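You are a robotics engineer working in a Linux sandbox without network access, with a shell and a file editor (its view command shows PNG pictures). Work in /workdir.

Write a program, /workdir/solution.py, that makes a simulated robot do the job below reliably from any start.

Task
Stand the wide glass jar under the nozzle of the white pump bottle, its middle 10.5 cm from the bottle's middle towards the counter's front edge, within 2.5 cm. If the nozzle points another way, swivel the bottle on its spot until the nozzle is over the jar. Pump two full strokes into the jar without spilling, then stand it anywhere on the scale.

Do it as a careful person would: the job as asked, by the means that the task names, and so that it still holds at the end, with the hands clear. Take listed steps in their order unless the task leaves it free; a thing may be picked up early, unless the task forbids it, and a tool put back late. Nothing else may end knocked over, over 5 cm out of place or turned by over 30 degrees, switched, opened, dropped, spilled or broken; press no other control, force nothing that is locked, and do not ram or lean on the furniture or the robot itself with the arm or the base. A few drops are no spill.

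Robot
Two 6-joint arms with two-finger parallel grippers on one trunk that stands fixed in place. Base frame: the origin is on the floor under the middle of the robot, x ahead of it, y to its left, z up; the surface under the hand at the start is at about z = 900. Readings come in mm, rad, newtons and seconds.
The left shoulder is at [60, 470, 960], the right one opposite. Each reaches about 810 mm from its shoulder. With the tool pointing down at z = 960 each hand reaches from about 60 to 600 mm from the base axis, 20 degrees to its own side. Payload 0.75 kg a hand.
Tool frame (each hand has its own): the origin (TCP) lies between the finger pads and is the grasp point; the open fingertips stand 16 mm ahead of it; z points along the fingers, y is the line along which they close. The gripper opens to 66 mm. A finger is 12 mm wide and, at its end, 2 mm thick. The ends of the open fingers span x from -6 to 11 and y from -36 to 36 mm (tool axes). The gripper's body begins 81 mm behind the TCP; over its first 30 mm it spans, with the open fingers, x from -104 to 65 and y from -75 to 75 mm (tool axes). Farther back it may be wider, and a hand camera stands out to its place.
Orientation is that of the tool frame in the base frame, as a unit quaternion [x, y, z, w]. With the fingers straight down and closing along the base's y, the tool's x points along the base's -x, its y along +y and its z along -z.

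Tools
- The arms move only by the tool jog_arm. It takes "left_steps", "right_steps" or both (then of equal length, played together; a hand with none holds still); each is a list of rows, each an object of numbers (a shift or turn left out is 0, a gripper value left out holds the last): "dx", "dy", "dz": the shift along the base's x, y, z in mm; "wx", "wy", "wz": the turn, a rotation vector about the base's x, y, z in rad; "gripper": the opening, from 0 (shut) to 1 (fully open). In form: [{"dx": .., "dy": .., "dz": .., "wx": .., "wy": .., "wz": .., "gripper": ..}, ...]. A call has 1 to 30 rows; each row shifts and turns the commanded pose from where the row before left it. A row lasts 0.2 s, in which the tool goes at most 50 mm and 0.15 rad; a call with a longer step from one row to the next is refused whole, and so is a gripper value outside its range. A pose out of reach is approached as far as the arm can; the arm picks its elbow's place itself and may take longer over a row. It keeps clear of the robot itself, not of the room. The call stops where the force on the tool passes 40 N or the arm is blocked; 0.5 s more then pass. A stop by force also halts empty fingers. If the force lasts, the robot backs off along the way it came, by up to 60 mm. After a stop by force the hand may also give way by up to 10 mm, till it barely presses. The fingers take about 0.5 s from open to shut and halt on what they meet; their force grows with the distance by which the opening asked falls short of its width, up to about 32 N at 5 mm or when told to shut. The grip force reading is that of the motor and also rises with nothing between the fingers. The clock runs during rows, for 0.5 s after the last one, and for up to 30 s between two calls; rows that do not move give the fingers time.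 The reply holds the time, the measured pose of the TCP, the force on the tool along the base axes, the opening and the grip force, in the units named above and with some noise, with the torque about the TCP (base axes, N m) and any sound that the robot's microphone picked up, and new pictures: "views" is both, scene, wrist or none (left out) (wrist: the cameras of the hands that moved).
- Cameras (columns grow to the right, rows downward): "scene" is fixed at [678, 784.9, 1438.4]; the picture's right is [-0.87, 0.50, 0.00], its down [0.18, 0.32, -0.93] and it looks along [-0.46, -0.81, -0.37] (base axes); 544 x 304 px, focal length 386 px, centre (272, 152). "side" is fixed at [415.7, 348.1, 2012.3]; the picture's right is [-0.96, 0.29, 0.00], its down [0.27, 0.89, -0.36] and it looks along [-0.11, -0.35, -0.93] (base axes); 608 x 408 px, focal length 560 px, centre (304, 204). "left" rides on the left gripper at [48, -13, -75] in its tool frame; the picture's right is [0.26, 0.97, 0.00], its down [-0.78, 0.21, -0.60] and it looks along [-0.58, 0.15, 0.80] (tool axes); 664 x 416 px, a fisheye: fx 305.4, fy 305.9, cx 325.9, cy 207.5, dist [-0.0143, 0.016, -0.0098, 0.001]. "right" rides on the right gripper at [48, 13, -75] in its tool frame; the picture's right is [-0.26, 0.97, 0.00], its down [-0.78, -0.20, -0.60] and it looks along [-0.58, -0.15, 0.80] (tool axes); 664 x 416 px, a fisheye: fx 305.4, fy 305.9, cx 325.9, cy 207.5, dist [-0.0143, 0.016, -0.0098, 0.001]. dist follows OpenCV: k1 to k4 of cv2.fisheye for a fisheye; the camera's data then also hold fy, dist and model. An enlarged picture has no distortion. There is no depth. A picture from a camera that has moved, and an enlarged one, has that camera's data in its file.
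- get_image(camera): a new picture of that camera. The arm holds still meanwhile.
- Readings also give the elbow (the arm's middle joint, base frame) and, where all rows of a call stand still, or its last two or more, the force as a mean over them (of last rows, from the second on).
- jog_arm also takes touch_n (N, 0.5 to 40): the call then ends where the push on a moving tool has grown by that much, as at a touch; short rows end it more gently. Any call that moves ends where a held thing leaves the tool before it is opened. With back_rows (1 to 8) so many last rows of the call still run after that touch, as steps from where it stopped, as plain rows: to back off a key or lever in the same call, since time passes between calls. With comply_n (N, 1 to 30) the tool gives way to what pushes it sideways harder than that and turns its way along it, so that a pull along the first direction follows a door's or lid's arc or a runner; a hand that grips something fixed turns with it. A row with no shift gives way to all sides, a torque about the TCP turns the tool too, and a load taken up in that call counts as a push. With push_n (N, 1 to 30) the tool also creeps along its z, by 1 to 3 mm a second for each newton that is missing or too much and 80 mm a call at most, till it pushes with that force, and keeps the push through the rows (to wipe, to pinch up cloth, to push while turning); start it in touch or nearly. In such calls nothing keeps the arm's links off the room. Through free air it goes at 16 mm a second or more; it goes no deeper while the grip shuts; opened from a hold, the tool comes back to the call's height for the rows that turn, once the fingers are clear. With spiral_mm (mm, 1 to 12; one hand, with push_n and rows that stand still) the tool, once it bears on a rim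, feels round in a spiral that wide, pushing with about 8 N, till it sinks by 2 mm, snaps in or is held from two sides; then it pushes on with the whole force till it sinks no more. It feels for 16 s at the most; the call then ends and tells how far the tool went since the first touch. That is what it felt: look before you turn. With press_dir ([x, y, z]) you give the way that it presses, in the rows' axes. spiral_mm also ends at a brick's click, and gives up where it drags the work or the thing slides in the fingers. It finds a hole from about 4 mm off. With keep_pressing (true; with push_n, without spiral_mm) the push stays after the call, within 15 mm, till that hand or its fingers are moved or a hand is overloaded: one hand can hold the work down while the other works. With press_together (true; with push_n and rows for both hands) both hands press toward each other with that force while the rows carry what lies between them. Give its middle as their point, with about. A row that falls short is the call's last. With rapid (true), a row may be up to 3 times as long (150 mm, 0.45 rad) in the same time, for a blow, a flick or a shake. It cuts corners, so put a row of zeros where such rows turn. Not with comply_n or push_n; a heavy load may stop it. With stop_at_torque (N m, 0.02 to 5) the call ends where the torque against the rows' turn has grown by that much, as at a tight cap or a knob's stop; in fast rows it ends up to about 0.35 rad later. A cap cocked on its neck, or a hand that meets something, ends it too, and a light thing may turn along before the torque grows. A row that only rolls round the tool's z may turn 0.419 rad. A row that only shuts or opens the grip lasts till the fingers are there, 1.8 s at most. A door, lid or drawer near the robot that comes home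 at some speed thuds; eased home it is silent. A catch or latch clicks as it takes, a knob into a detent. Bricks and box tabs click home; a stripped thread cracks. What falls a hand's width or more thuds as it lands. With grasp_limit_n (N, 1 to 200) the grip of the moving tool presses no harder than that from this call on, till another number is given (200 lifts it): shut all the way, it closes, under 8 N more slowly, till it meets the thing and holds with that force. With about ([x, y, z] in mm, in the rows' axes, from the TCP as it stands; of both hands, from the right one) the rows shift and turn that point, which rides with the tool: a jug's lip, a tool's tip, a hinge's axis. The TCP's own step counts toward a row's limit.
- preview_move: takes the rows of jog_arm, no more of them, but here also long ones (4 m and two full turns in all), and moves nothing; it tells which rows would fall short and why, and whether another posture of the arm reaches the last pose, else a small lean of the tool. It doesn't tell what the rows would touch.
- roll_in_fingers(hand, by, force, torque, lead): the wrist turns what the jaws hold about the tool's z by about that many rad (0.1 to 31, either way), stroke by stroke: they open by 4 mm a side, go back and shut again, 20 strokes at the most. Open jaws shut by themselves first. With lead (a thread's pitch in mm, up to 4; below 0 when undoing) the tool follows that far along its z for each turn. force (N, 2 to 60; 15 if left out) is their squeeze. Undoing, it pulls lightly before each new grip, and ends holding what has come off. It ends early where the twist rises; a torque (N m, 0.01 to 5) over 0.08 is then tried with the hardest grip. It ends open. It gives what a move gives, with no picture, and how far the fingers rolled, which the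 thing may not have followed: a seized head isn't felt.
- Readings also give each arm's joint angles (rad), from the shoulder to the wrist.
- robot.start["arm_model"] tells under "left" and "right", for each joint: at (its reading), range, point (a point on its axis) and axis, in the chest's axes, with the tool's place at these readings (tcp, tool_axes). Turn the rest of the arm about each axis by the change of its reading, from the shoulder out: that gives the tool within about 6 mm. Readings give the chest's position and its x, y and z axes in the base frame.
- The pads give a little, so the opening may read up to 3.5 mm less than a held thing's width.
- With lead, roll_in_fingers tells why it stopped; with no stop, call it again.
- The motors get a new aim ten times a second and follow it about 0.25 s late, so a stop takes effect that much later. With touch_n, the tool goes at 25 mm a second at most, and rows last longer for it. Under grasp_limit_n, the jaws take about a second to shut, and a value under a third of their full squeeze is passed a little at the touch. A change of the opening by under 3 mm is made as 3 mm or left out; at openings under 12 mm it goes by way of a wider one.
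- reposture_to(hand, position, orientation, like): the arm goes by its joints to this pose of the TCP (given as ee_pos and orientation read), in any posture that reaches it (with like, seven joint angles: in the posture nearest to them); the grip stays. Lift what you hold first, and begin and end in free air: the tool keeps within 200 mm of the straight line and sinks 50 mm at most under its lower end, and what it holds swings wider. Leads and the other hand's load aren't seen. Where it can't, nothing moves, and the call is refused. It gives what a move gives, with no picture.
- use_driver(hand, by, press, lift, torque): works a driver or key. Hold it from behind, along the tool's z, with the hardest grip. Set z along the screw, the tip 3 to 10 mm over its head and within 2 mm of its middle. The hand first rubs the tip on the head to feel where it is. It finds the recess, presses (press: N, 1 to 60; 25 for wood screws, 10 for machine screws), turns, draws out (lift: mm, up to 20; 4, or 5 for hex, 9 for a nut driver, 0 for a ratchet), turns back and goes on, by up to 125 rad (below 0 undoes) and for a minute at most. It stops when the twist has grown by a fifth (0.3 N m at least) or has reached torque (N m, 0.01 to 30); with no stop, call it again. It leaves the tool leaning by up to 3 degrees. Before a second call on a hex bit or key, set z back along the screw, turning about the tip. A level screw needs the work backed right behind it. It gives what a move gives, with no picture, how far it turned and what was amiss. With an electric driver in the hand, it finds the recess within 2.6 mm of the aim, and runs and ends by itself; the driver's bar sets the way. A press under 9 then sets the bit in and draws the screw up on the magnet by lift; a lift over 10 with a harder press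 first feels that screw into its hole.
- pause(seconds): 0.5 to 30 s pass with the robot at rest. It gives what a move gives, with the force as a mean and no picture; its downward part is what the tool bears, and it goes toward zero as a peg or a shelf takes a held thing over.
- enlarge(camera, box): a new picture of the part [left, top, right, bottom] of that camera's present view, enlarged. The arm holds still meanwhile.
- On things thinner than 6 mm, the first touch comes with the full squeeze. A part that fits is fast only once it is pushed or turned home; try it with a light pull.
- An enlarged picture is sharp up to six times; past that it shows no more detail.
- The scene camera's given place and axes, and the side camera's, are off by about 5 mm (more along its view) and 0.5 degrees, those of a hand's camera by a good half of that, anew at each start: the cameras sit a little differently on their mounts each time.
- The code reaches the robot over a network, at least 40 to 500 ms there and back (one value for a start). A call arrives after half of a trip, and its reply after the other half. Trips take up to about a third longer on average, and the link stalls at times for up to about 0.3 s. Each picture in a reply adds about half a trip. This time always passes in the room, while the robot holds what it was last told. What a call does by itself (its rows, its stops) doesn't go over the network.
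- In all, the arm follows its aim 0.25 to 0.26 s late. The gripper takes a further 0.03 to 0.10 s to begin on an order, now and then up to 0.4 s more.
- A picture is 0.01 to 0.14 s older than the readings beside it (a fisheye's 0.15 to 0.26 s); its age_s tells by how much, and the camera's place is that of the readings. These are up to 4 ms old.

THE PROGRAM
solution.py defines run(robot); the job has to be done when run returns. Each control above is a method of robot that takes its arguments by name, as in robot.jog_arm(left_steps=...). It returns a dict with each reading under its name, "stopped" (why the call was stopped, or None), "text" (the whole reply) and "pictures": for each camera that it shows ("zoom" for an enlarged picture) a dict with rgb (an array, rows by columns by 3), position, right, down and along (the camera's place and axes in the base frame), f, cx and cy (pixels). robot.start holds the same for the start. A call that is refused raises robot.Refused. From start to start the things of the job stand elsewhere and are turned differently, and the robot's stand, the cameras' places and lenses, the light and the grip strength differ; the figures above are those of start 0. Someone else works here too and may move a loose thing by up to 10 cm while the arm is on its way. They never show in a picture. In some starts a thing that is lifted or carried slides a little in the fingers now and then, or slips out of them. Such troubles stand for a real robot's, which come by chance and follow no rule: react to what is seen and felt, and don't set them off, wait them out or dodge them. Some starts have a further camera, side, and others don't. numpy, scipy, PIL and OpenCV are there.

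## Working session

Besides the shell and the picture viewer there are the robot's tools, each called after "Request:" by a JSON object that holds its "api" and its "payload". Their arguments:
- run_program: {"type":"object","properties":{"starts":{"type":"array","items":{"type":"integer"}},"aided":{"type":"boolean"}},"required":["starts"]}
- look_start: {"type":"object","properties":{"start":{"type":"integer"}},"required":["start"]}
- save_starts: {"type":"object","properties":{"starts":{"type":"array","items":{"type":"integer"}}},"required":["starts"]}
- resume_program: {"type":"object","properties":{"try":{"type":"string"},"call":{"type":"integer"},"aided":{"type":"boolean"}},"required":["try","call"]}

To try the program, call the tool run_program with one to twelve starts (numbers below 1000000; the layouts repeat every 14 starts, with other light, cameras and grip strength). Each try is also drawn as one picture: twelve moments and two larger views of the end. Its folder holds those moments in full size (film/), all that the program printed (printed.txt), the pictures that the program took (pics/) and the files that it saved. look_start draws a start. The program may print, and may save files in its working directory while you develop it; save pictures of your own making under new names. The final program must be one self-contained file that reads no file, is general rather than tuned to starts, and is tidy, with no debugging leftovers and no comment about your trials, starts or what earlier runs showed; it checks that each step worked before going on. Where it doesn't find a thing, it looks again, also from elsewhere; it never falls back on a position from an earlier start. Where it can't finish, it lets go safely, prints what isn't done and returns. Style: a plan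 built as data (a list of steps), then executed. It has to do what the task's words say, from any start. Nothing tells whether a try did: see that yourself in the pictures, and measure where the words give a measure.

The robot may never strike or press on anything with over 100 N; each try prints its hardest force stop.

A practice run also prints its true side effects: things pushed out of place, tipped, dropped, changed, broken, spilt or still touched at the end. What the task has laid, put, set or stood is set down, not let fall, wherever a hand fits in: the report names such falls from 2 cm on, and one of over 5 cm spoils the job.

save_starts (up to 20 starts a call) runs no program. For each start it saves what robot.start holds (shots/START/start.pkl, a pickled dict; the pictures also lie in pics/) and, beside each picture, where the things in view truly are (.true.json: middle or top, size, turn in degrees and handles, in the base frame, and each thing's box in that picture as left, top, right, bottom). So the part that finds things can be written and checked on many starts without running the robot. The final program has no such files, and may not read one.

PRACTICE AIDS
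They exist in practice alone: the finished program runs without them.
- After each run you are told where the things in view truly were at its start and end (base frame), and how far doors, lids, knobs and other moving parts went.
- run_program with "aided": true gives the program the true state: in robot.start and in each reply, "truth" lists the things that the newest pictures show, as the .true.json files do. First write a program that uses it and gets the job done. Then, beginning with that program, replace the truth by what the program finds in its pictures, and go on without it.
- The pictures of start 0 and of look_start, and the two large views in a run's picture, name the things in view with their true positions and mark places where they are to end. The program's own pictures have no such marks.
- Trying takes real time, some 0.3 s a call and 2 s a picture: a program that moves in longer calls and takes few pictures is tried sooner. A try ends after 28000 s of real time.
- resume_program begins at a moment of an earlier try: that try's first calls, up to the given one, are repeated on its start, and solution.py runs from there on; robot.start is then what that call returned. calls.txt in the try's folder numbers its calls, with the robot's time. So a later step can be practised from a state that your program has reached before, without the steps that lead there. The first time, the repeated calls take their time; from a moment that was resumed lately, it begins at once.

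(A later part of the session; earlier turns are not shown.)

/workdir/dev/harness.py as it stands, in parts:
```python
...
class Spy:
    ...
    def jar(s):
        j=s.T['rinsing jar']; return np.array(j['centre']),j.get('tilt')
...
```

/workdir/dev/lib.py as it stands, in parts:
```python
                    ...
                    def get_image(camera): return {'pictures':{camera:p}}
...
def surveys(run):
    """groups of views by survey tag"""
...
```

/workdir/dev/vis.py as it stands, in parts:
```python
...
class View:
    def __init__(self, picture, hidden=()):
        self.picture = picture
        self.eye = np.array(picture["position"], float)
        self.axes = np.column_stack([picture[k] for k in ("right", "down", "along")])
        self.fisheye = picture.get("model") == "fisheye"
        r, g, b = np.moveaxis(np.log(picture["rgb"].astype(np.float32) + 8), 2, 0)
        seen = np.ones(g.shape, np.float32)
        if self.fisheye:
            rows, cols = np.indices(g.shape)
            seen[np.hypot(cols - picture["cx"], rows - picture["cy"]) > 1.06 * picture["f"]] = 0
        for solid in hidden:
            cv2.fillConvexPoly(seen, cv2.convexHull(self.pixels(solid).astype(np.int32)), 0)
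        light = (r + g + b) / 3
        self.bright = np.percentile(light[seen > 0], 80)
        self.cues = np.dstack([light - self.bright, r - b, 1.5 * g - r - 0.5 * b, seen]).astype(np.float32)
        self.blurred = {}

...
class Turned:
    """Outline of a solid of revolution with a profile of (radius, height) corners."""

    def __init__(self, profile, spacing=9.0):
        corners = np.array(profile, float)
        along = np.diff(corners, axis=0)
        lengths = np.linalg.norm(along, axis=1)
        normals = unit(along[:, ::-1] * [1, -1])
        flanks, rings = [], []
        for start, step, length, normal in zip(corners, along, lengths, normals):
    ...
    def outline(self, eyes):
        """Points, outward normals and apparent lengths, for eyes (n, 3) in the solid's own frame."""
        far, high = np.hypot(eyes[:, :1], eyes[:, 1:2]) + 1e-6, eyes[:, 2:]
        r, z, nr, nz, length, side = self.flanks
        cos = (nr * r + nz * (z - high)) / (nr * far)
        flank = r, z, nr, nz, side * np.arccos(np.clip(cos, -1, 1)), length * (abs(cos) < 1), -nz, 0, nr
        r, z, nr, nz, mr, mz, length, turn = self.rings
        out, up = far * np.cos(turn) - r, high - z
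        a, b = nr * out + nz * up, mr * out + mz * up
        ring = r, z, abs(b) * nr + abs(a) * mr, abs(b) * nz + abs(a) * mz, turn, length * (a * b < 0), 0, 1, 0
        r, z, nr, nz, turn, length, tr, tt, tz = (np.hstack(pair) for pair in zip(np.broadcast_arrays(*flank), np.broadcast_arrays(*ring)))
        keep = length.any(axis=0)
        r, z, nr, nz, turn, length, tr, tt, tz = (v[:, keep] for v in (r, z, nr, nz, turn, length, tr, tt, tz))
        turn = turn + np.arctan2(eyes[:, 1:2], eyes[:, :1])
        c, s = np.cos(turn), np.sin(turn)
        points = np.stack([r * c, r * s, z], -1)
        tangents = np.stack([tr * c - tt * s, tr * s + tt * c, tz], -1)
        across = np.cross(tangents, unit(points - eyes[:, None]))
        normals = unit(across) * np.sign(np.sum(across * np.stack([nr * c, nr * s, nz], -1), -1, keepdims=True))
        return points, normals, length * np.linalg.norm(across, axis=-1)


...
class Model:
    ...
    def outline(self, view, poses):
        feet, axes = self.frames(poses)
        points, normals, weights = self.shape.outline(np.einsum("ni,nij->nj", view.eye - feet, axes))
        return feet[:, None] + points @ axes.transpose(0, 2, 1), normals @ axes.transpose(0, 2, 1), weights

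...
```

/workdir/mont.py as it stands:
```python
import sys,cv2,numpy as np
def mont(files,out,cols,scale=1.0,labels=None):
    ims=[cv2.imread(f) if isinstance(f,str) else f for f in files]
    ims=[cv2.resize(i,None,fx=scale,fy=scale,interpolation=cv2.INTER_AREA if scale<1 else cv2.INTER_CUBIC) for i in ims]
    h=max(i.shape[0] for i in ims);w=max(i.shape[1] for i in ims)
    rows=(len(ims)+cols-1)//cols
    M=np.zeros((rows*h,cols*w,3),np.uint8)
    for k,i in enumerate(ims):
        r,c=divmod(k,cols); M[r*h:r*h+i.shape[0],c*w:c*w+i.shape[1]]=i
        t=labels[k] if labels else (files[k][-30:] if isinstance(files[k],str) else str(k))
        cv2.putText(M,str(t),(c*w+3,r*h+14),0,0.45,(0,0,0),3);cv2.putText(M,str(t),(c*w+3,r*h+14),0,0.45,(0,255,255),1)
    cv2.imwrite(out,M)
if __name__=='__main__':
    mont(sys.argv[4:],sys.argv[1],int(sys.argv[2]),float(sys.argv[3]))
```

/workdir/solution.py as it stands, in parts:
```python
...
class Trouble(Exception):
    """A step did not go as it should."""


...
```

```bash
cd /workdir; cat > src/a.py <<'E'
"""Stand the jar under the pump's nozzle, pump two strokes into it and stand it on the scale.

Lengths are in mm and angles in rad, in the base frame. A pose is [x, y, z, lean about x, lean about y, yaw].
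"""
from collections import namedtuple
from itertools import product

import cv2
import numpy as np
from scipy import ndimage, optimize
from scipy.spatial.transform import Rotation

UP = np.array([0.0, 0.0, 1.0])
FLAT = np.array([1.0, 1.0, 0.0])
DEGREE = np.pi / 180

COUNTER_Z = 900.0
JAR_RADIUS, JAR_HEIGHT, RIM_RADIUS = 42.0, 115.0, 36.5
BOTTLE_RADIUS, COLLAR_HEIGHT, HEAD_HEIGHT = 47.0, 177.0, 226.0
SPOUT_LENGTH, SPOUT_HEIGHT, STROKE = 95.0, 216.0, 20.0
SCALE_HALF, SCALE_HEIGHT, PAN_OFFSET = np.array([110.0, 85.0]), 18.0, 18.0
JAR_PROFILE = [(0, 1), (41.5, 1), (42, 91), (38, 102), (38, 115), (35.5, 115), (35.5, 102)]
PUMP_PROFILE = [(41, 146), (16, 170), (16, 183), (5, 183), (5, 210), (15.5, 210), (15.5, 221), (12, 226), (0, 226)]
BOTTLE_PROFILE = [(0, 0), (47, 0), (47, 132)] + PUMP_PROFILE
SCALE_CORNERS = [(110, -73), (110, 73), (98, 85), (-98, 85), (-110, 73), (-110, -73), (-98, -85), (98, -85), (110, -73)]


class Trouble(Exception):
    """A step did not go as it should."""


def unit(v):
    return v / (np.linalg.norm(v, axis=-1, keepdims=True) + 1e-9)


def level(heading):
    return np.array([np.cos(heading), np.sin(heading), 0.0])


def bearing(v):
    return np.arctan2(v[1], v[0])


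def apart(a, b):
    """Distance as seen from above."""
    return np.linalg.norm(a[..., :2] - b[..., :2], axis=-1)


def wrap(angle):
    return (angle + np.pi) % (2 * np.pi) - np.pi


def turned(rotvec):
    return Rotation.from_rotvec(rotvec).as_matrix()


def lattice(xs, ys, zs, yaws=0.0):
    """All upright poses with these coordinates, indexed by x, y, z and yaw."""
    return np.stack(np.meshgrid(xs, ys, zs, 0.0, 0.0, yaws, indexing="ij"), -1)[:, :, :, 0, 0]


# ---------------------------------------------------------------- outlines in pictures

LIGHT, WARMTH, GREEN, SEEN = range(4)


class View:
    """A picture as colour cues that can be read off at points in the room."""

    def __init__(self, picture, hidden=()):
        self.picture = picture
        self.eye = np.array(picture["position"], float)
        self.axes = np.column_stack([picture[k] for k in ("right", "down", "along")])
        self.on_hand = bool(hidden)
        self.fisheye = picture.get("model") == "fisheye"
        r, g, b = np.moveaxis(np.log(picture["rgb"].astype(np.float32) + 8), 2, 0)
        seen = np.ones(g.shape, np.float32)
        if self.fisheye:
            rows, cols = np.indices(g.shape)
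            seen[np.hypot(cols - picture["cx"], rows - picture["cy"]) > 1.06 * picture["f"]] = 0
        for solid in hidden:
            cv2.fillConvexPoly(seen, cv2.convexHull(self.pixels(solid).astype(np.int32)), 0)
        light = (r + g + b) / 3
        light -= np.percentile(light[seen > 0], 80)
        self.cues = np.dstack([light, r - b, 1.5 * g - r - 0.5 * b, seen]).astype(np.float32)
        self.blurred = {}

    def pixels(self, points):
        p = self.picture
        x, y, z = np.moveaxis(((points - self.eye) @ self.axes).astype(np.float32), -1, 0)
        if self.fisheye:
            off = np.hypot(x, y) + 1e-6
            angle = np.minimum(np.arctan2(off, z), 1.5)
            gain = angle * np.polyval([*p["dist"][::-1], 1], angle ** 2) / off
        else:
            gain = 1 / np.maximum(z, 1)
        cols, rows = p["cx"] + p["f"] * gain * x, p["cy"] + p.get("fy", p["f"]) * gain * y
        return np.stack([cols - 0.5, rows - 0.5], -1).astype(np.float32)

    def pixel_size(self, point):
        return np.linalg.norm(point - self.eye) / self.picture["f"]

    def sample(self, points, blur):
        blur = round(max(0.6, blur), 1)
        if blur not in self.blurred:
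            self.blurred[blur] = cv2.GaussianBlur(self.cues, (0, 0), blur)
        return cv2.remap(self.blurred[blur], self.pixels(points), None, cv2.INTER_LINEAR)


class Turned:
    """Outline of a solid of revolution with a profile of (radius, height) corners."""

    def __init__(self, profile, spacing):
        corners = np.array(profile, float)
        along = np.diff(corners, axis=0)
        lengths = np.linalg.norm(along, axis=1)
        normals = unit(along[:, ::-1] * [1, -1])
        flanks, rings = [], []
        for start, step, length, normal in zip(corners, along, lengths, normals):
            n = int(np.ceil(length / spacing))
            if normal[0] > 0.1:
                flanks += [[*(start + step * (i + 0.5) / n), *normal, length / n, side] for i in range(n) for side in (-1, 1)]
        for corner, before, after in zip(corners[1:], normals, normals[1:]):
            n = int(np.ceil(2 * np.pi * corner[0] / spacing))
            if before[0] * after[1] > before[1] * after[0]:
                rings += [[*corner, *before, *after, 2 * np.pi * corner[0] / n, 2 * np.pi * i / n] for i in range(n)]
        self.flanks, self.rings = np.array(flanks).T, np.array(rings).T

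    def outline(self, eyes):
        """Points, outward normals and apparent lengths, for eyes (n, 3) in the solid's own frame."""
        far, high = np.hypot(eyes[:, :1], eyes[:, 1:2]) + 1e-6, eyes[:, 2:]
        r, z, nr, nz, length, side = self.flanks
        cos = (nr * r + nz * (z - high)) / (nr * far)
        flank = r, z, nr, nz, side * np.arccos(np.clip(cos, -1, 1)), -nz, 0, nr, length * (abs(cos) < 1)
        r, z, nr, nz, mr, mz, length, turn = self.rings
        out, up = far * np.cos(turn) - r, high - z
        a, b = nr * out + nz * up, mr * out + mz * up
        ring = r, z, abs(b) * nr + abs(a) * mr, abs(b) * nz + abs(a) * mz, turn, 0, 1, 0, length * (a * b < 0)
        both = [np.hstack(pair) for pair in zip(np.broadcast_arrays(*flank), np.broadcast_arrays(*ring))]
        r, z, nr, nz, turn, tr, tt, tz, length = (v[:, both[-1].any(axis=0)] for v in both)
        turn = turn + np.arctan2(eyes[:, 1:2], eyes[:, :1])
        c, s = np.cos(turn), np.sin(turn)
        points = np.stack([r * c, r * s, z], -1)
        across = np.cross(np.stack([tr * c - tt * s, tr * s + tt * c, tz], -1), unit(points - eyes[:, None]))
        outward = np.sign(np.sum(across * np.stack([nr * c, nr * s, nz], -1), -1, keepdims=True))
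        return points, outward * unit(across), length * np.linalg.norm(across, axis=-1)


class Slab:
    """Outline of a flat thing whose corners run anticlockwise."""

    def __init__(self, corners, thickness, spacing):
        corners = np.array([(x, y, 0.0) for x, y in corners])
        points, tangents = [], []
        for start, step in zip(corners, np.diff(corners, axis=0)):
            n = int(np.ceil(np.linalg.norm(step) / spacing))
            points += [start + step * (i + 0.5) / n for i in range(n)]
            tangents += [step / n] * n
        self.points, self.tangents, self.thickness = np.array(points), np.array(tangents), thickness

    def outline(self, eyes):
        averted = np.cross(self.tangents, eyes[:, None] - self.points)[..., 2:] > 0
        points = self.points + averted * self.thickness * UP
        across = np.cross(self.tangents, unit(eyes[:, None] - points))
        return points, unit(across), np.linalg.norm(across, axis=-1)


class Rod:
    """Outline of a thin round bar."""

    def __init__(self, start, end, radius, count):
        self.points = np.tile(np.linspace(start, end, count), (2, 1))
        self.tangents = np.repeat([np.subtract(end, start), np.subtract(start, end)], count, axis=0)
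        self.radius = radius

    def outline(self, eyes):
        normals = unit(np.cross(self.tangents, eyes[:, None] - self.points))
        return self.points + self.radius * normals, normals, np.ones(normals.shape[:2])


def tinted_glass(inside, outside):
    step = inside - outside
    glassy = (abs(step[..., LIGHT] + 0.2) < 0.55) & (abs(step[..., WARMTH]) < 0.4) & (inside[..., LIGHT] > -1.4)
    return glassy * (0.55 * np.tanh(step[..., GREEN] / 0.03) - 0.45 * np.tanh(step[..., LIGHT] / 0.12))


def white_body(inside, outside):
    step = inside - outside
    white = np.clip((0.6 - inside[..., WARMTH]) / 0.2, 0, 1) * (inside[..., LIGHT] > -1.0)
    return white * np.tanh(np.hypot(np.minimum(step[..., WARMTH], 0) / 0.35, step[..., LIGHT] / 0.4)) - 0.3 * (1 - white)


def white_line(inside, outside):
    step = inside - outside
    white = (inside[..., WARMTH] < 0.55) & (inside[..., LIGHT] > -0.7)
    return white * np.tanh(np.maximum(-step[..., WARMTH] / 0.3, 0) + np.maximum(step[..., LIGHT] / 0.25, 0))


def pale_edge(inside, outside):
    step = inside - outside
    return (inside[..., LIGHT] > -1.2) * np.tanh(np.hypot(step[..., WARMTH] / 0.2, step[..., LIGHT] / 0.15))


def grey_on_wood(inside, outside):
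    return np.where(inside[..., WARMTH] < 0.5, np.tanh((outside - inside)[..., WARMTH] / 0.3), -0.5)


def wood_on_grey(inside, outside):
    return grey_on_wood(outside, inside)


class Model:
    """A shape, the evidence for it across its outline, the height it leans about and the score that counts as seen."""

    def __init__(self, name, shape, evidence, pivot, enough):
        self.name, self.shape, self.evidence, self.pivot, self.enough = name, shape, evidence, pivot * UP, enough

    def outline(self, view, poses):
        axes = turned(poses[:, 3:] * FLAT) @ turned(poses[:, 3:] * UP)
        feet = poses[:, :3] + self.pivot - axes @ self.pivot
        points, normals, weights = self.shape.outline(np.einsum("ni,nij->nj", view.eye - feet, axes))
        return feet[:, None] + points @ axes.transpose(0, 2, 1), normals @ axes.transpose(0, 2, 1), weights

    def score(self, view, poses, slack):
        """The mean evidence along the outline at each pose, read slack mm to either side of it."""
        flat = poses.reshape(-1, 6)
        scores = []
        for part in np.array_split(flat, len(flat) // 1500 + 1):
            points, normals, weights = self.outline(view, part)
            pixel = view.pixel_size(part[:, :3].mean(0) + self.pivot)
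            reach = max(slack, 1.3 * pixel)
            inside, outside = (view.sample(points + side * reach * normals, 0.5 * reach / pixel) for side in (-1, 1))
            seen = weights * (np.minimum(inside[..., SEEN], outside[..., SEEN]) > 0.9)
            scores.append(np.sum(seen * self.evidence(inside, outside), 1) / (0.65 * seen.sum(1) + 0.35 * weights.sum(1) + 1e-6))
        return np.concatenate(scores).reshape(poses.shape[:-1])


JAR = Model("jar", Turned(JAR_PROFILE, 9), tinted_glass, JAR_HEIGHT, 0.33)
BOTTLE = Model("bottle", Turned(BOTTLE_PROFILE, 9), white_body, 113, 0.42)
SPOUT = Model("nozzle", Rod((22, 0, SPOUT_HEIGHT), (93, 0, SPOUT_HEIGHT), 3.7, 16), white_line, 113, 0.6)
PUMP = Model("pump head", Turned([(44, 138)] + PUMP_PROFILE, 4), pale_edge, SPOUT_HEIGHT, 0.4)
SCALE = Model("scale", Slab(SCALE_CORNERS, SCALE_HEIGHT, 15), grey_on_wood, SCALE_HEIGHT / 2, 0.38)
EDGE = Model("counter's front edge", Slab([(0, -400), (0, 400)], 0, 12), wood_on_grey, 0, 0.25)


def refine(merit, guess, spread, slacks, count):
    """Cross-entropy search for the best merit(candidates, slack) while the slack shrinks."""
    noise = np.random.default_rng(0)
    best, free = np.array(guess, float), np.flatnonzero(spread)
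    cov = np.diag(np.array(spread, float)[free] ** 2)
    for slack in slacks:
        candidates = np.tile(best, (count, 1))
        candidates[1:, free] += noise.multivariate_normal(np.zeros(len(free)), cov, count - 1)
        elite = candidates[np.argsort(-merit(candidates, slack))[:count // 10]]
        best = elite[:count // 25].mean(0)
        off = (elite - best)[:, free]
        cov = 0.25 * cov + 0.9 * off.T @ off / len(off)
    return best


def fit(model, view, candidates, expected, doubt):
    """The pose that fits best near the candidates, or None where the view doesn't show the thing there.

    doubt tells how far each part of the pose may stray from the expected one; 0 keeps that part fixed.
    """
    doubt = np.array(doubt, float)

    def merit(poses, slack):
        return model.score(view, poses, slack) - 0.006 * np.sum(((poses - expected) / np.where(doubt, doubt, np.inf)) ** 2, -1)

    candidates = candidates.reshape(-1, 6)
    guess = candidates[np.argmax(merit(candidates, 4))]
    spread = np.minimum(doubt, [5, 5, 5, 0.08, 0.08, 0.08])
    if view.on_hand:
        pose = refine(merit, guess, spread, [4, 4, 3, 3, 2, 2, 1.5, 1.5, 1, 1, 1, 1], 200)
    else:
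        pose = refine(merit, guess, spread, [4, 3, 2, 2, 1], 150)
    return pose if model.score(view, pose, 1) >= model.enough else None
E
cat > src/s.py <<'E'


# ---------------------------------------------------------------- where the things are

def sight(model, views, step, yaws=0.0, support=None):
    """Finds the place on the counter where all views together show the thing best; gives its pose in each view."""
    poses = lattice(np.arange(230, 720, step), np.arange(-420, 421, step), COUNTER_Z, yaws)
    if support:
        poses[..., 2] = support(poses)
    scores = [model.score(view, poses, step / 2) for view in views]
    margins = [int((55 if view.on_hand else 32) / step) for view in views]
    total = sum(ndimage.maximum_filter(score, (2 * m + 1, 2 * m + 1, 1, 1)).clip(0) ** 2 for score, m in zip(scores, margins))
    x, y, _, yaw = np.unravel_index(np.argmax(total), total.shape)
    fits = {}
    for view, score, m in zip(views, scores, margins):
        near = np.s_[max(x - m, 0):x + m + 1, max(y - m, 0):y + m + 1, 0, yaw]
        guess = poses[near].reshape(-1, 6)[np.argmax(score[near])]
        askew = [15, 3 * DEGREE, 3 * DEGREE] if view.on_hand else [0, 0, 0]
        fits[view] = fit(model, view, guess, guess, [40, 40, *askew, np.ptp(yaws)])
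    fits = {view: pose for view, pose in fits.items() if pose is not None}
    if len(fits) < 2:
        raise Trouble(f"the {model.name} is not to be seen")
    return fits


def reconcile(views, sightings):
    """The places of several things, from their poses in views that each sit a little off as a whole."""
    rows = []
    for thing, fits in enumerate(sightings):
        for view, pose in fits.items():
            ray = unit(pose[:3] - view.eye)
            along = unit(ray[:2])
            across_doubt, along_doubt = view.pixel_size(pose[:3]) * np.array([3, 8] if view.on_hand else [1, 1]) / [1, -ray[2]]
            weights = np.array([along[::-1] * [-1, 1] / across_doubt, along / along_doubt])
            rows.append((thing, len(sightings) + views.index(view), weights, pose[:2]))

    def misfit(unknowns):
        found = unknowns.reshape(-1, 2)
        return np.ravel([[w @ (found[thing] + found[view] - seen), w @ found[view] / 5] for thing, view, w, seen in rows])

    guess = [np.median(list(fits.values()), axis=0)[:2] for fits in sightings] + [np.zeros(2)] * len(views)
    return optimize.least_squares(misfit, np.ravel(guess), loss="soft_l1").x.reshape(-1, 2)[:len(sightings)]


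def best_yaw(model, yaws, curves):
    """The yaw at which the views' scores agree best."""
    best = np.argmax(ndimage.gaussian_filter1d(np.sum(np.clip(curves, 0, 1) ** 2, 0), 1.5, mode="wrap"))
    if np.take(curves, range(best - 2, best + 3), axis=1, mode="wrap").max() < model.enough:
        raise Trouble(f"the {model.name} is not to be seen")
    return yaws[best]


class Survey:
    """The feet of the jar, the bottle and the scale, and the ways that the nozzle and the counter's front face."""

    def __init__(self, views):
        scales = sight(SCALE, views, 16, np.arange(-90, 90, 15) * DEGREE)
        yaw = np.angle(sum(np.exp(2j * pose[5]) for pose in scales.values())) / 2
        self.scale_axes = turned(yaw * UP)
        self.scale = np.append(reconcile(views, [scales]), COUNTER_Z)
        bottles = sight(BOTTLE, views, 10)
        self.jar_fits = sight(JAR, views, 10, support=lambda poses: self.support(poses[..., :3], 0))
        places = reconcile(views, [self.jar_fits, bottles, scales])
        self.jar, self.bottle, self.scale = (np.append(place, COUNTER_Z) for place in places)
        self.jar[2] = self.support(self.jar, 0)
        self.pan = self.scale + PAN_OFFSET * self.scale_axes[:, 0] + SCALE_HEIGHT * UP

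        yaws = np.arange(0, 360, 3) * DEGREE
        self.nozzle = best_yaw(SPOUT, yaws, [SPOUT.score(view, lattice(0, 0, 0, yaws) + pose, 1).ravel() for view, pose in bottles.items()])
        yaws = np.arange(150, 210) * DEGREE
        edges = lattice(np.arange(130, 420, 6), 0, COUNTER_Z, yaws)
        self.front = best_yaw(EDGE, yaws, [EDGE.score(view, edges, 4).max(0).ravel() for view in views])

    def support(self, places, margin):
        """The height of what lies under the places, with the scale taken as larger by the margin."""
        over_scale = np.all(abs((places - self.scale) @ self.scale_axes)[..., :2] < SCALE_HALF + margin, -1)
        return COUNTER_Z + SCALE_HEIGHT * over_scale
E
cat > src/b.py <<'E'


# ---------------------------------------------------------------- the arms

FULLY_OPEN = 66.0
FINGER_EDGE = np.array([[16.4, 15, -20], [8.4, 0.3, 16.5], [-1.9, 0.1, 16.5], [-15.4, 4, -20]])
FINGER_PARTS = [
    [(8.5, 0, 16.5), (-2, 0, 16.5), (-16, 4, -20), (22, 4, -20), (17, 15, -20), (-12, 15, -20)],
    [(-16, 4, -20), (22, 4, -20), (22, 20, -25), (-16, 20, -25), (-27, 6, -46), (30, 6, -46), (30, 26, -46), (-27, 26, -46)],
    [(-27, 6, -46), (30, 6, -46), (30, 26, -46), (-27, 26, -46), (-20, 7, -70), (20, 7, -70), (20, 27, -70), (-20, 27, -70)],
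]


def finger(points, side, width):
    return (np.array(points, float) + [0, width / 2, 0]) * [1, side, 1]


def mount_error(view, place, axes, width):
    """How far the fingers appear from where the hand camera's data put them, in tool axes."""
    share = (np.arange(8)[:, None, None] + 0.5) / 8
    corners = [finger(FINGER_EDGE, side, width) for side in (-1, 1)]
    points = np.vstack([(c[:-1] + share * np.diff(c, axis=0)).reshape(-1, 3) for c in corners])
    along = np.vstack([np.tile(np.diff(c, axis=0), (8, 1)) * side for c, side in zip(corners, (-1, 1))])
    outward = unit(np.cross(along, (view.eye - place) @ axes - points))

    def merit(shifts, slack):
        inside, outside = (view.sample(place + (points + shifts[:, None] + side * slack * outward) @ axes.T, 1.7 * slack)
                           for side in (-1, 1))
        return np.tanh((np.exp(outside) - np.exp(inside))[..., LIGHT] / 0.6).mean(1)

    return refine(merit, np.zeros(3), [3, 3, 3], [3, 2, 1.5, 1, 1, 0.7, 0.5, 0.5], 250)


def tool_axes(heading, pitch):
    """The tool's axes when it points along heading, tipped down by pitch, and closes level."""
    return Rotation.from_euler("ZY", [heading, np.pi / 2 + pitch]).as_matrix()


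class Arm:
    """One arm. Its joints are soft, so every move starts from the measured pose and is corrected by it."""

    def __init__(self, robot, name, side):
        self.robot, self.name = robot, name
        self.shoulder = np.array([60.0, 470.0 * side, 960.0])
        self.read(robot.start)
        self.mount = mount_error(View(robot.start["pictures"][name]), self.place, self.axes, self.width)

    def read(self, reply):
        self.place = np.array(reply[f"{self.name}_ee_pos"], float)
        self.axes = Rotation.from_quat(reply[f"{self.name}_orientation"]).as_matrix()
        self.force = np.array(reply[f"{self.name}_contact_force"], float)
        self.width = reply[f"{self.name}_width"]

    def jog(self, rows):
        for first in range(0, len(rows), 30):
            reply = self.robot.jog_arm(**{f"{self.name}_steps": rows[first:first + 30]})
            self.read(reply)
            if reply["stopped"]:
                raise Trouble(f"the {self.name} arm was stopped: {reply['stopped']}")

    def shift(self, by, pace, turn=(0, 0, 0)):
        """Shifts and turns the commanded pose, by no more than pace mm a row."""
        count = int(max(np.linalg.norm(by), 300 * np.linalg.norm(turn)) / pace) + 1
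        self.jog([dict(zip(("dx", "dy", "dz", "wx", "wy", "wz"), (np.r_[by, turn] / count).tolist()))] * count)

    def go(self, place, axes, pace, within, leg=1000):
        """Goes straight to the pose, in legs that each make up for the miss of the one before."""
        legs = int(np.linalg.norm(place - self.place) / leg) + 1
        start, first = self.place, self.axes
        turn = Rotation.from_matrix(axes @ first.T).as_rotvec()
        for done in range(1, legs + 4):
            share = min(done / legs, 1)
            missing = Rotation.from_matrix(turned(share * turn) @ first @ self.axes.T).as_rotvec()
            self.shift(start + share * (place - start) - self.place, pace, missing)
            if share == 1 and np.linalg.norm(place - self.place) < within:
                break

    def grip(self, width):
        self.jog([{"gripper": width / FULLY_OPEN}] + [{"dz": 0}] * 3)

    def view(self):
        picture = dict(self.robot.get_image(camera=self.name)["pictures"][self.name])
        picture["position"] = picture["position"] - self.axes @ self.mount
        return View(picture, [self.place + finger(part, side, self.width) @ self.axes.T for part, side in product(FINGER_PARTS, (-1, 1))])
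E
cat > dev/t12.py <<'E'
from lib import *
drop=sys.argv[2].split(',') if len(sys.argv)>2 else []
for run in sorted(os.listdir('runs')):
    if not os.path.exists(f'runs/{run}/log.pkl') or run[:3] not in sys.argv[1].split(','): continue
    for tag,V,F in surveys(run):
        t=time.time(); views=[v for c,v in V.items() if c not in drop]
        try: S=Survey(views)
        except Trouble as e: print(run,tag,len(views),'TROUBLE',e); continue
        e=lambda a:'(%4.0f%4.0f)'%tuple(a[:2])
        print(f'{run:12s}{tag:7s}',len(views),'jar',e(S.jar-F['jar']),'%3.0f'%(S.jar-F['jar'])[2],len(S.jar_fits),'J-B',e(S.jar-S.bottle-F['jar']+F['bottle']),'J-S',e(S.jar-S.scale-F['jar']+F['scale']),'yaw %.0f nozzle %.0f front %.0f'%tuple(np.degrees([bearing(S.scale_axes[:,0]),S.nozzle,S.front])),'%.1fs'%(time.time()-t),flush=True)
E
export OMP_NUM_THREADS=1; (python3 dev/t12.py 009,010,011 > /tmp/o1 &  python3 dev/t12.py 009,010,011 side > /tmp/o2; wait); cat /tmp/o1; echo; cat /tmp/o2
```

```text
009_start11 first   4 jar (  -7   0)   0 4 J-B (  -2   1) J-S (  -5  -2) yaw -2 nozzle 180 front 180 3.3s
009_start11 placed  4 jar (  -5   2)   0 4 J-B (  -0   2) J-S (  -2  -1) yaw -2 nozzle 177 front 180 3.6s
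009_start11 pumped  2 jar (   4 -12)   0 2 J-B (   1   4) J-S ( -10 -12) yaw -4 nozzle 177 front 177 2.2s
009_start11 final   4 jar (  -4   2)   0 4 J-B (   0   1) J-S (   0  -3) yaw -1 nozzle 180 front 177 3.4s
009_start4  first   4 jar (  -9  -3)   0 3 J-B (  -2  -2) J-S (  -1  -3) yaw 1 nozzle 180 front 181 2.8s
009_start4  placed  4 jar (  -9  -3)   0 4 J-B (  -1  -3) J-S (   0  -3) yaw 1 nozzle 180 front 181 2.9s
009_start4  pumped  2 jar ( -10  -1)   0 2 J-B (  -2  -4) J-S (  11   6) yaw 3 nozzle 183 front 183 1.7s
009_start4  final   4 jar (  -9   0)   0 4 J-B (  -2   1) J-S (   0   0) yaw 2 nozzle 180 front 181 3.1s
010_start11 first   4 jar (  -7   0)   0 4 J-B (  -3   1) J-S (  -3  -2) yaw -2 nozzle 180 front 180 3.0s
010_start11 placed  4 jar (  -5  -0)   0 4 J-B (  -0   1) J-S (  -2  -2) yaw -2 nozzle 177 front 180 3.0s
010_start11 pumped  2 jar (   5 -13)   0 2 J-B (   0   6) J-S ( -10 -10) yaw -3 nozzle 174 front 178 1.8s
010_start11 final   4 jar (  -6   1)   0 3 J-B (  -2   0) J-S (  -4  -2) yaw -2 nozzle 180 front 177 3.3s
010_start11 final 2 TROUBLE the bottle is not to be seen
010_start11 final 2 TROUBLE the bottle is not to be seen
010_start6  first   4 jar (   1 -10)   0 4 J-B (   2  -2) J-S (   3  -2) yaw 1 nozzle 180 front 180 3.0s
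010_start6  placed  4 jar (  -1  -8)   0 4 J-B (  -0   0) J-S (   0  -1) yaw 0 nozzle 180 front 180 3.2s
010_start6  pumped  2 jar (   3 -13)   0 2 J-B (   6  -0) J-S (  -7 -18) yaw -1 nozzle 180 front 177 1.9s
010_start6  final   4 jar (  -1  -7)   0 4 J-B (  -0  -1) J-S (  -0   0) yaw 0 nozzle 180 front 182 2.7s
011_start14 first   4 jar (  -2  -3)   0 4 J-B (  -4   2) J-S (  -3   1) yaw -2 nozzle 177 front 180 2.8s
011_start15 first   4 jar (   4  -0)   0 4 J-B (  -2  -2) J-S (   2   0) yaw 0 nozzle 180 front 180 2.8s
011_start16 first   4 jar (   0   1)   0 4 J-B (  -1  -4) J-S (   2  -5) yaw -1 nozzle 180 front 181 2.9s
011_start17 first   4 jar (   6   0)   0 4 J-B (   1  -3) J-S (   4  -2) yaw 1 nozzle 183 front 180 2.8s
011_start18 first   4 jar (  -0   8)   0 4 J-B (  -2  -5) J-S (   1  -8) yaw 1 nozzle 180 front 181 3.5s
011_start19 first   4 jar (   1  -2)   0 4 J-B (  -2  -1) J-S (  -1  -4) yaw -2 nozzle 180 front 180 3.1s
011_start21 first   4 jar (  -1   3)   0 4 J-B (  -1  -1) J-S (  -0  -3) yaw 2 nozzle 180 front 181 3.1s
011_start22 first   4 jar (  -7  -1)   0 4 J-B (  -4  -5) J-S (  -4  -7) yaw -0 nozzle 180 front 181 2.8s
011_start23 first   4 jar (   4  -1)   0 4 J-B (   1  -2) J-S (   3  -1) yaw 1 nozzle 186 front 180 2.9s
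011_start24 first   4 jar (   1  -7)   0 4 J-B (  -2  -0) J-S (  -1  -2) yaw -0 nozzle 177 front 180 3.0s
011_start26 first   4 jar (  -2   5)   0 4 J-B (  -2  -1) J-S (  -1  -2) yaw -1 nozzle 177 front 181 3.2s
011_start27 first   4 jar (  -6   6)   0 4 J-B (   1  -1) J-S (   1  -0) yaw 0 nozzle 180 front 181 2.9s

009_start11 first   3 jar (  -8  -5)   0 3 J-B (  -2   1) J-S ( -19  -9) yaw -4 nozzle 177 front 179 2.6s
009_start11 placed  3 jar (  -6  -4)   0 3 J-B (   0   5) J-S ( -11 -10) yaw -3 nozzle 177 front 178 2.7s
009_start11 pumped  2 jar (   4 -12)   0 2 J-B (   1   4) J-S ( -10 -12) yaw -4 nozzle 177 front 177 1.9s
009_start11 final   3 jar (  -7  -2)   0 3 J-B (  -1   2) J-S (   3 -12) yaw -1 nozzle 180 front 177 2.5s
009_start4  first   3 jar ( -15  10)   0 2 J-B (  -3 -11) J-S (   4 -26) yaw 2 nozzle 183 front 181 2.3s
009_start4  placed  3 jar ( -14   8)   0 3 J-B (  -3  -6) J-S (   5  -6) yaw 1 nozzle 180 front 181 2.5s
009_start4  pumped  2 jar ( -10  -1)   0 2 J-B (  -2  -4) J-S (  11   6) yaw 3 nozzle 183 front 183 1.9s
009_start4  final   3 jar ( -19  19)   0 3 J-B (  -7   2) J-S (   1  -1) yaw 2 nozzle 180 front 181 2.3s
010_start11 first   3 jar (  -9  -8)   0 3 J-B (  -4   0) J-S (  -2 -13) yaw -2 nozzle 177 front 178 2.2s
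010_start11 placed  3 jar (  -6 -10)   0 3 J-B (  -0   2) J-S ( -10 -12) yaw -3 nozzle 177 front 178 2.2s
010_start11 pumped  2 jar (   5 -13)   0 2 J-B (   0   6) J-S ( -10 -10) yaw -3 nozzle 174 front 178 1.7s
010_start11 final   3 jar (  -8  -8)   0 2 J-B (  -2   2) J-S ( -18 -14) yaw -3 nozzle 177 front 177 2.7s
010_start11 final 2 TROUBLE the bottle is not to be seen
010_start11 final 2 TROUBLE the bottle is not to be seen
010_start6  first   3 jar (  11 -14)   0 3 J-B (   6  -5) J-S (   6 -10) yaw 1 nozzle 180 front 178 2.3s
010_start6  placed  3 jar (   9 -12)   0 3 J-B (   2  -0) J-S (  -6 -15) yaw -0 nozzle 180 front 178 2.4s
010_start6  pumped  2 jar (   3 -13)   0 2 J-B (   6  -0) J-S (  -7 -18) yaw -1 nozzle 180 front 177 1.9s
010_start6  final   3 jar (   8  -9)   0 3 J-B (   3   0) J-S (  -9  -3) yaw -0 nozzle 180 front 183 2.4s
011_start14 first   3 jar ( -12  -8)   0 3 J-B (  -7   6) J-S ( -11   8) yaw -3 nozzle 177 front 180 2.5s
011_start15 first   3 jar (   9   3)   0 3 J-B (  -4  -2) J-S (   5  -4) yaw 0 nozzle 180 front 180 2.2s
011_start16 first   3 jar (  -2  -0)   0 3 J-B (  -2  -4) J-S (  -4 -17) yaw -2 nozzle 180 front 180 2.2s
011_start17 first   3 jar (   9   4)   0 3 J-B (   1  -6) J-S (  10  -4) yaw 1 nozzle 183 front 181 2.2s
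011_start18 first   3 jar (  -1   7)   0 3 J-B (  -2 -15) J-S (  17 -10) yaw 1 nozzle 180 front 181 2.2s
011_start19 first   3 jar (  -4   3)   0 3 J-B (  -2  -4) J-S (  -8 -18) yaw -2 nozzle 180 front 180 2.6s
011_start21 first   3 jar (  -6  10)   0 3 J-B (  -1  -4) J-S (  19   1) yaw 3 nozzle 180 front 181 2.6s
011_start22 first   3 jar ( -12  -4)   0 3 J-B (  -5 -11) J-S (  -3 -24) yaw -1 nozzle 180 front 181 2.6s
011_start23 first   3 jar (   5   5)   0 3 J-B (   1  -5) J-S (   3  -8) yaw 1 nozzle 186 front 180 2.4s
011_start24 first   3 jar (  -1 -11)   0 3 J-B (  -4   2) J-S (   2   2) yaw -1 nozzle 177 front 180 2.4s
011_start26 first   3 jar (   2  12)   0 3 J-B (  -3  -1) J-S (  -8  -0) yaw -1 nozzle 174 front 181 2.6s
011_start27 first   3 jar (  -7  -4)   0 3 J-B (  -2  -6) J-S (   1  -5) yaw 0 nozzle 180 front 181 2.5s
```

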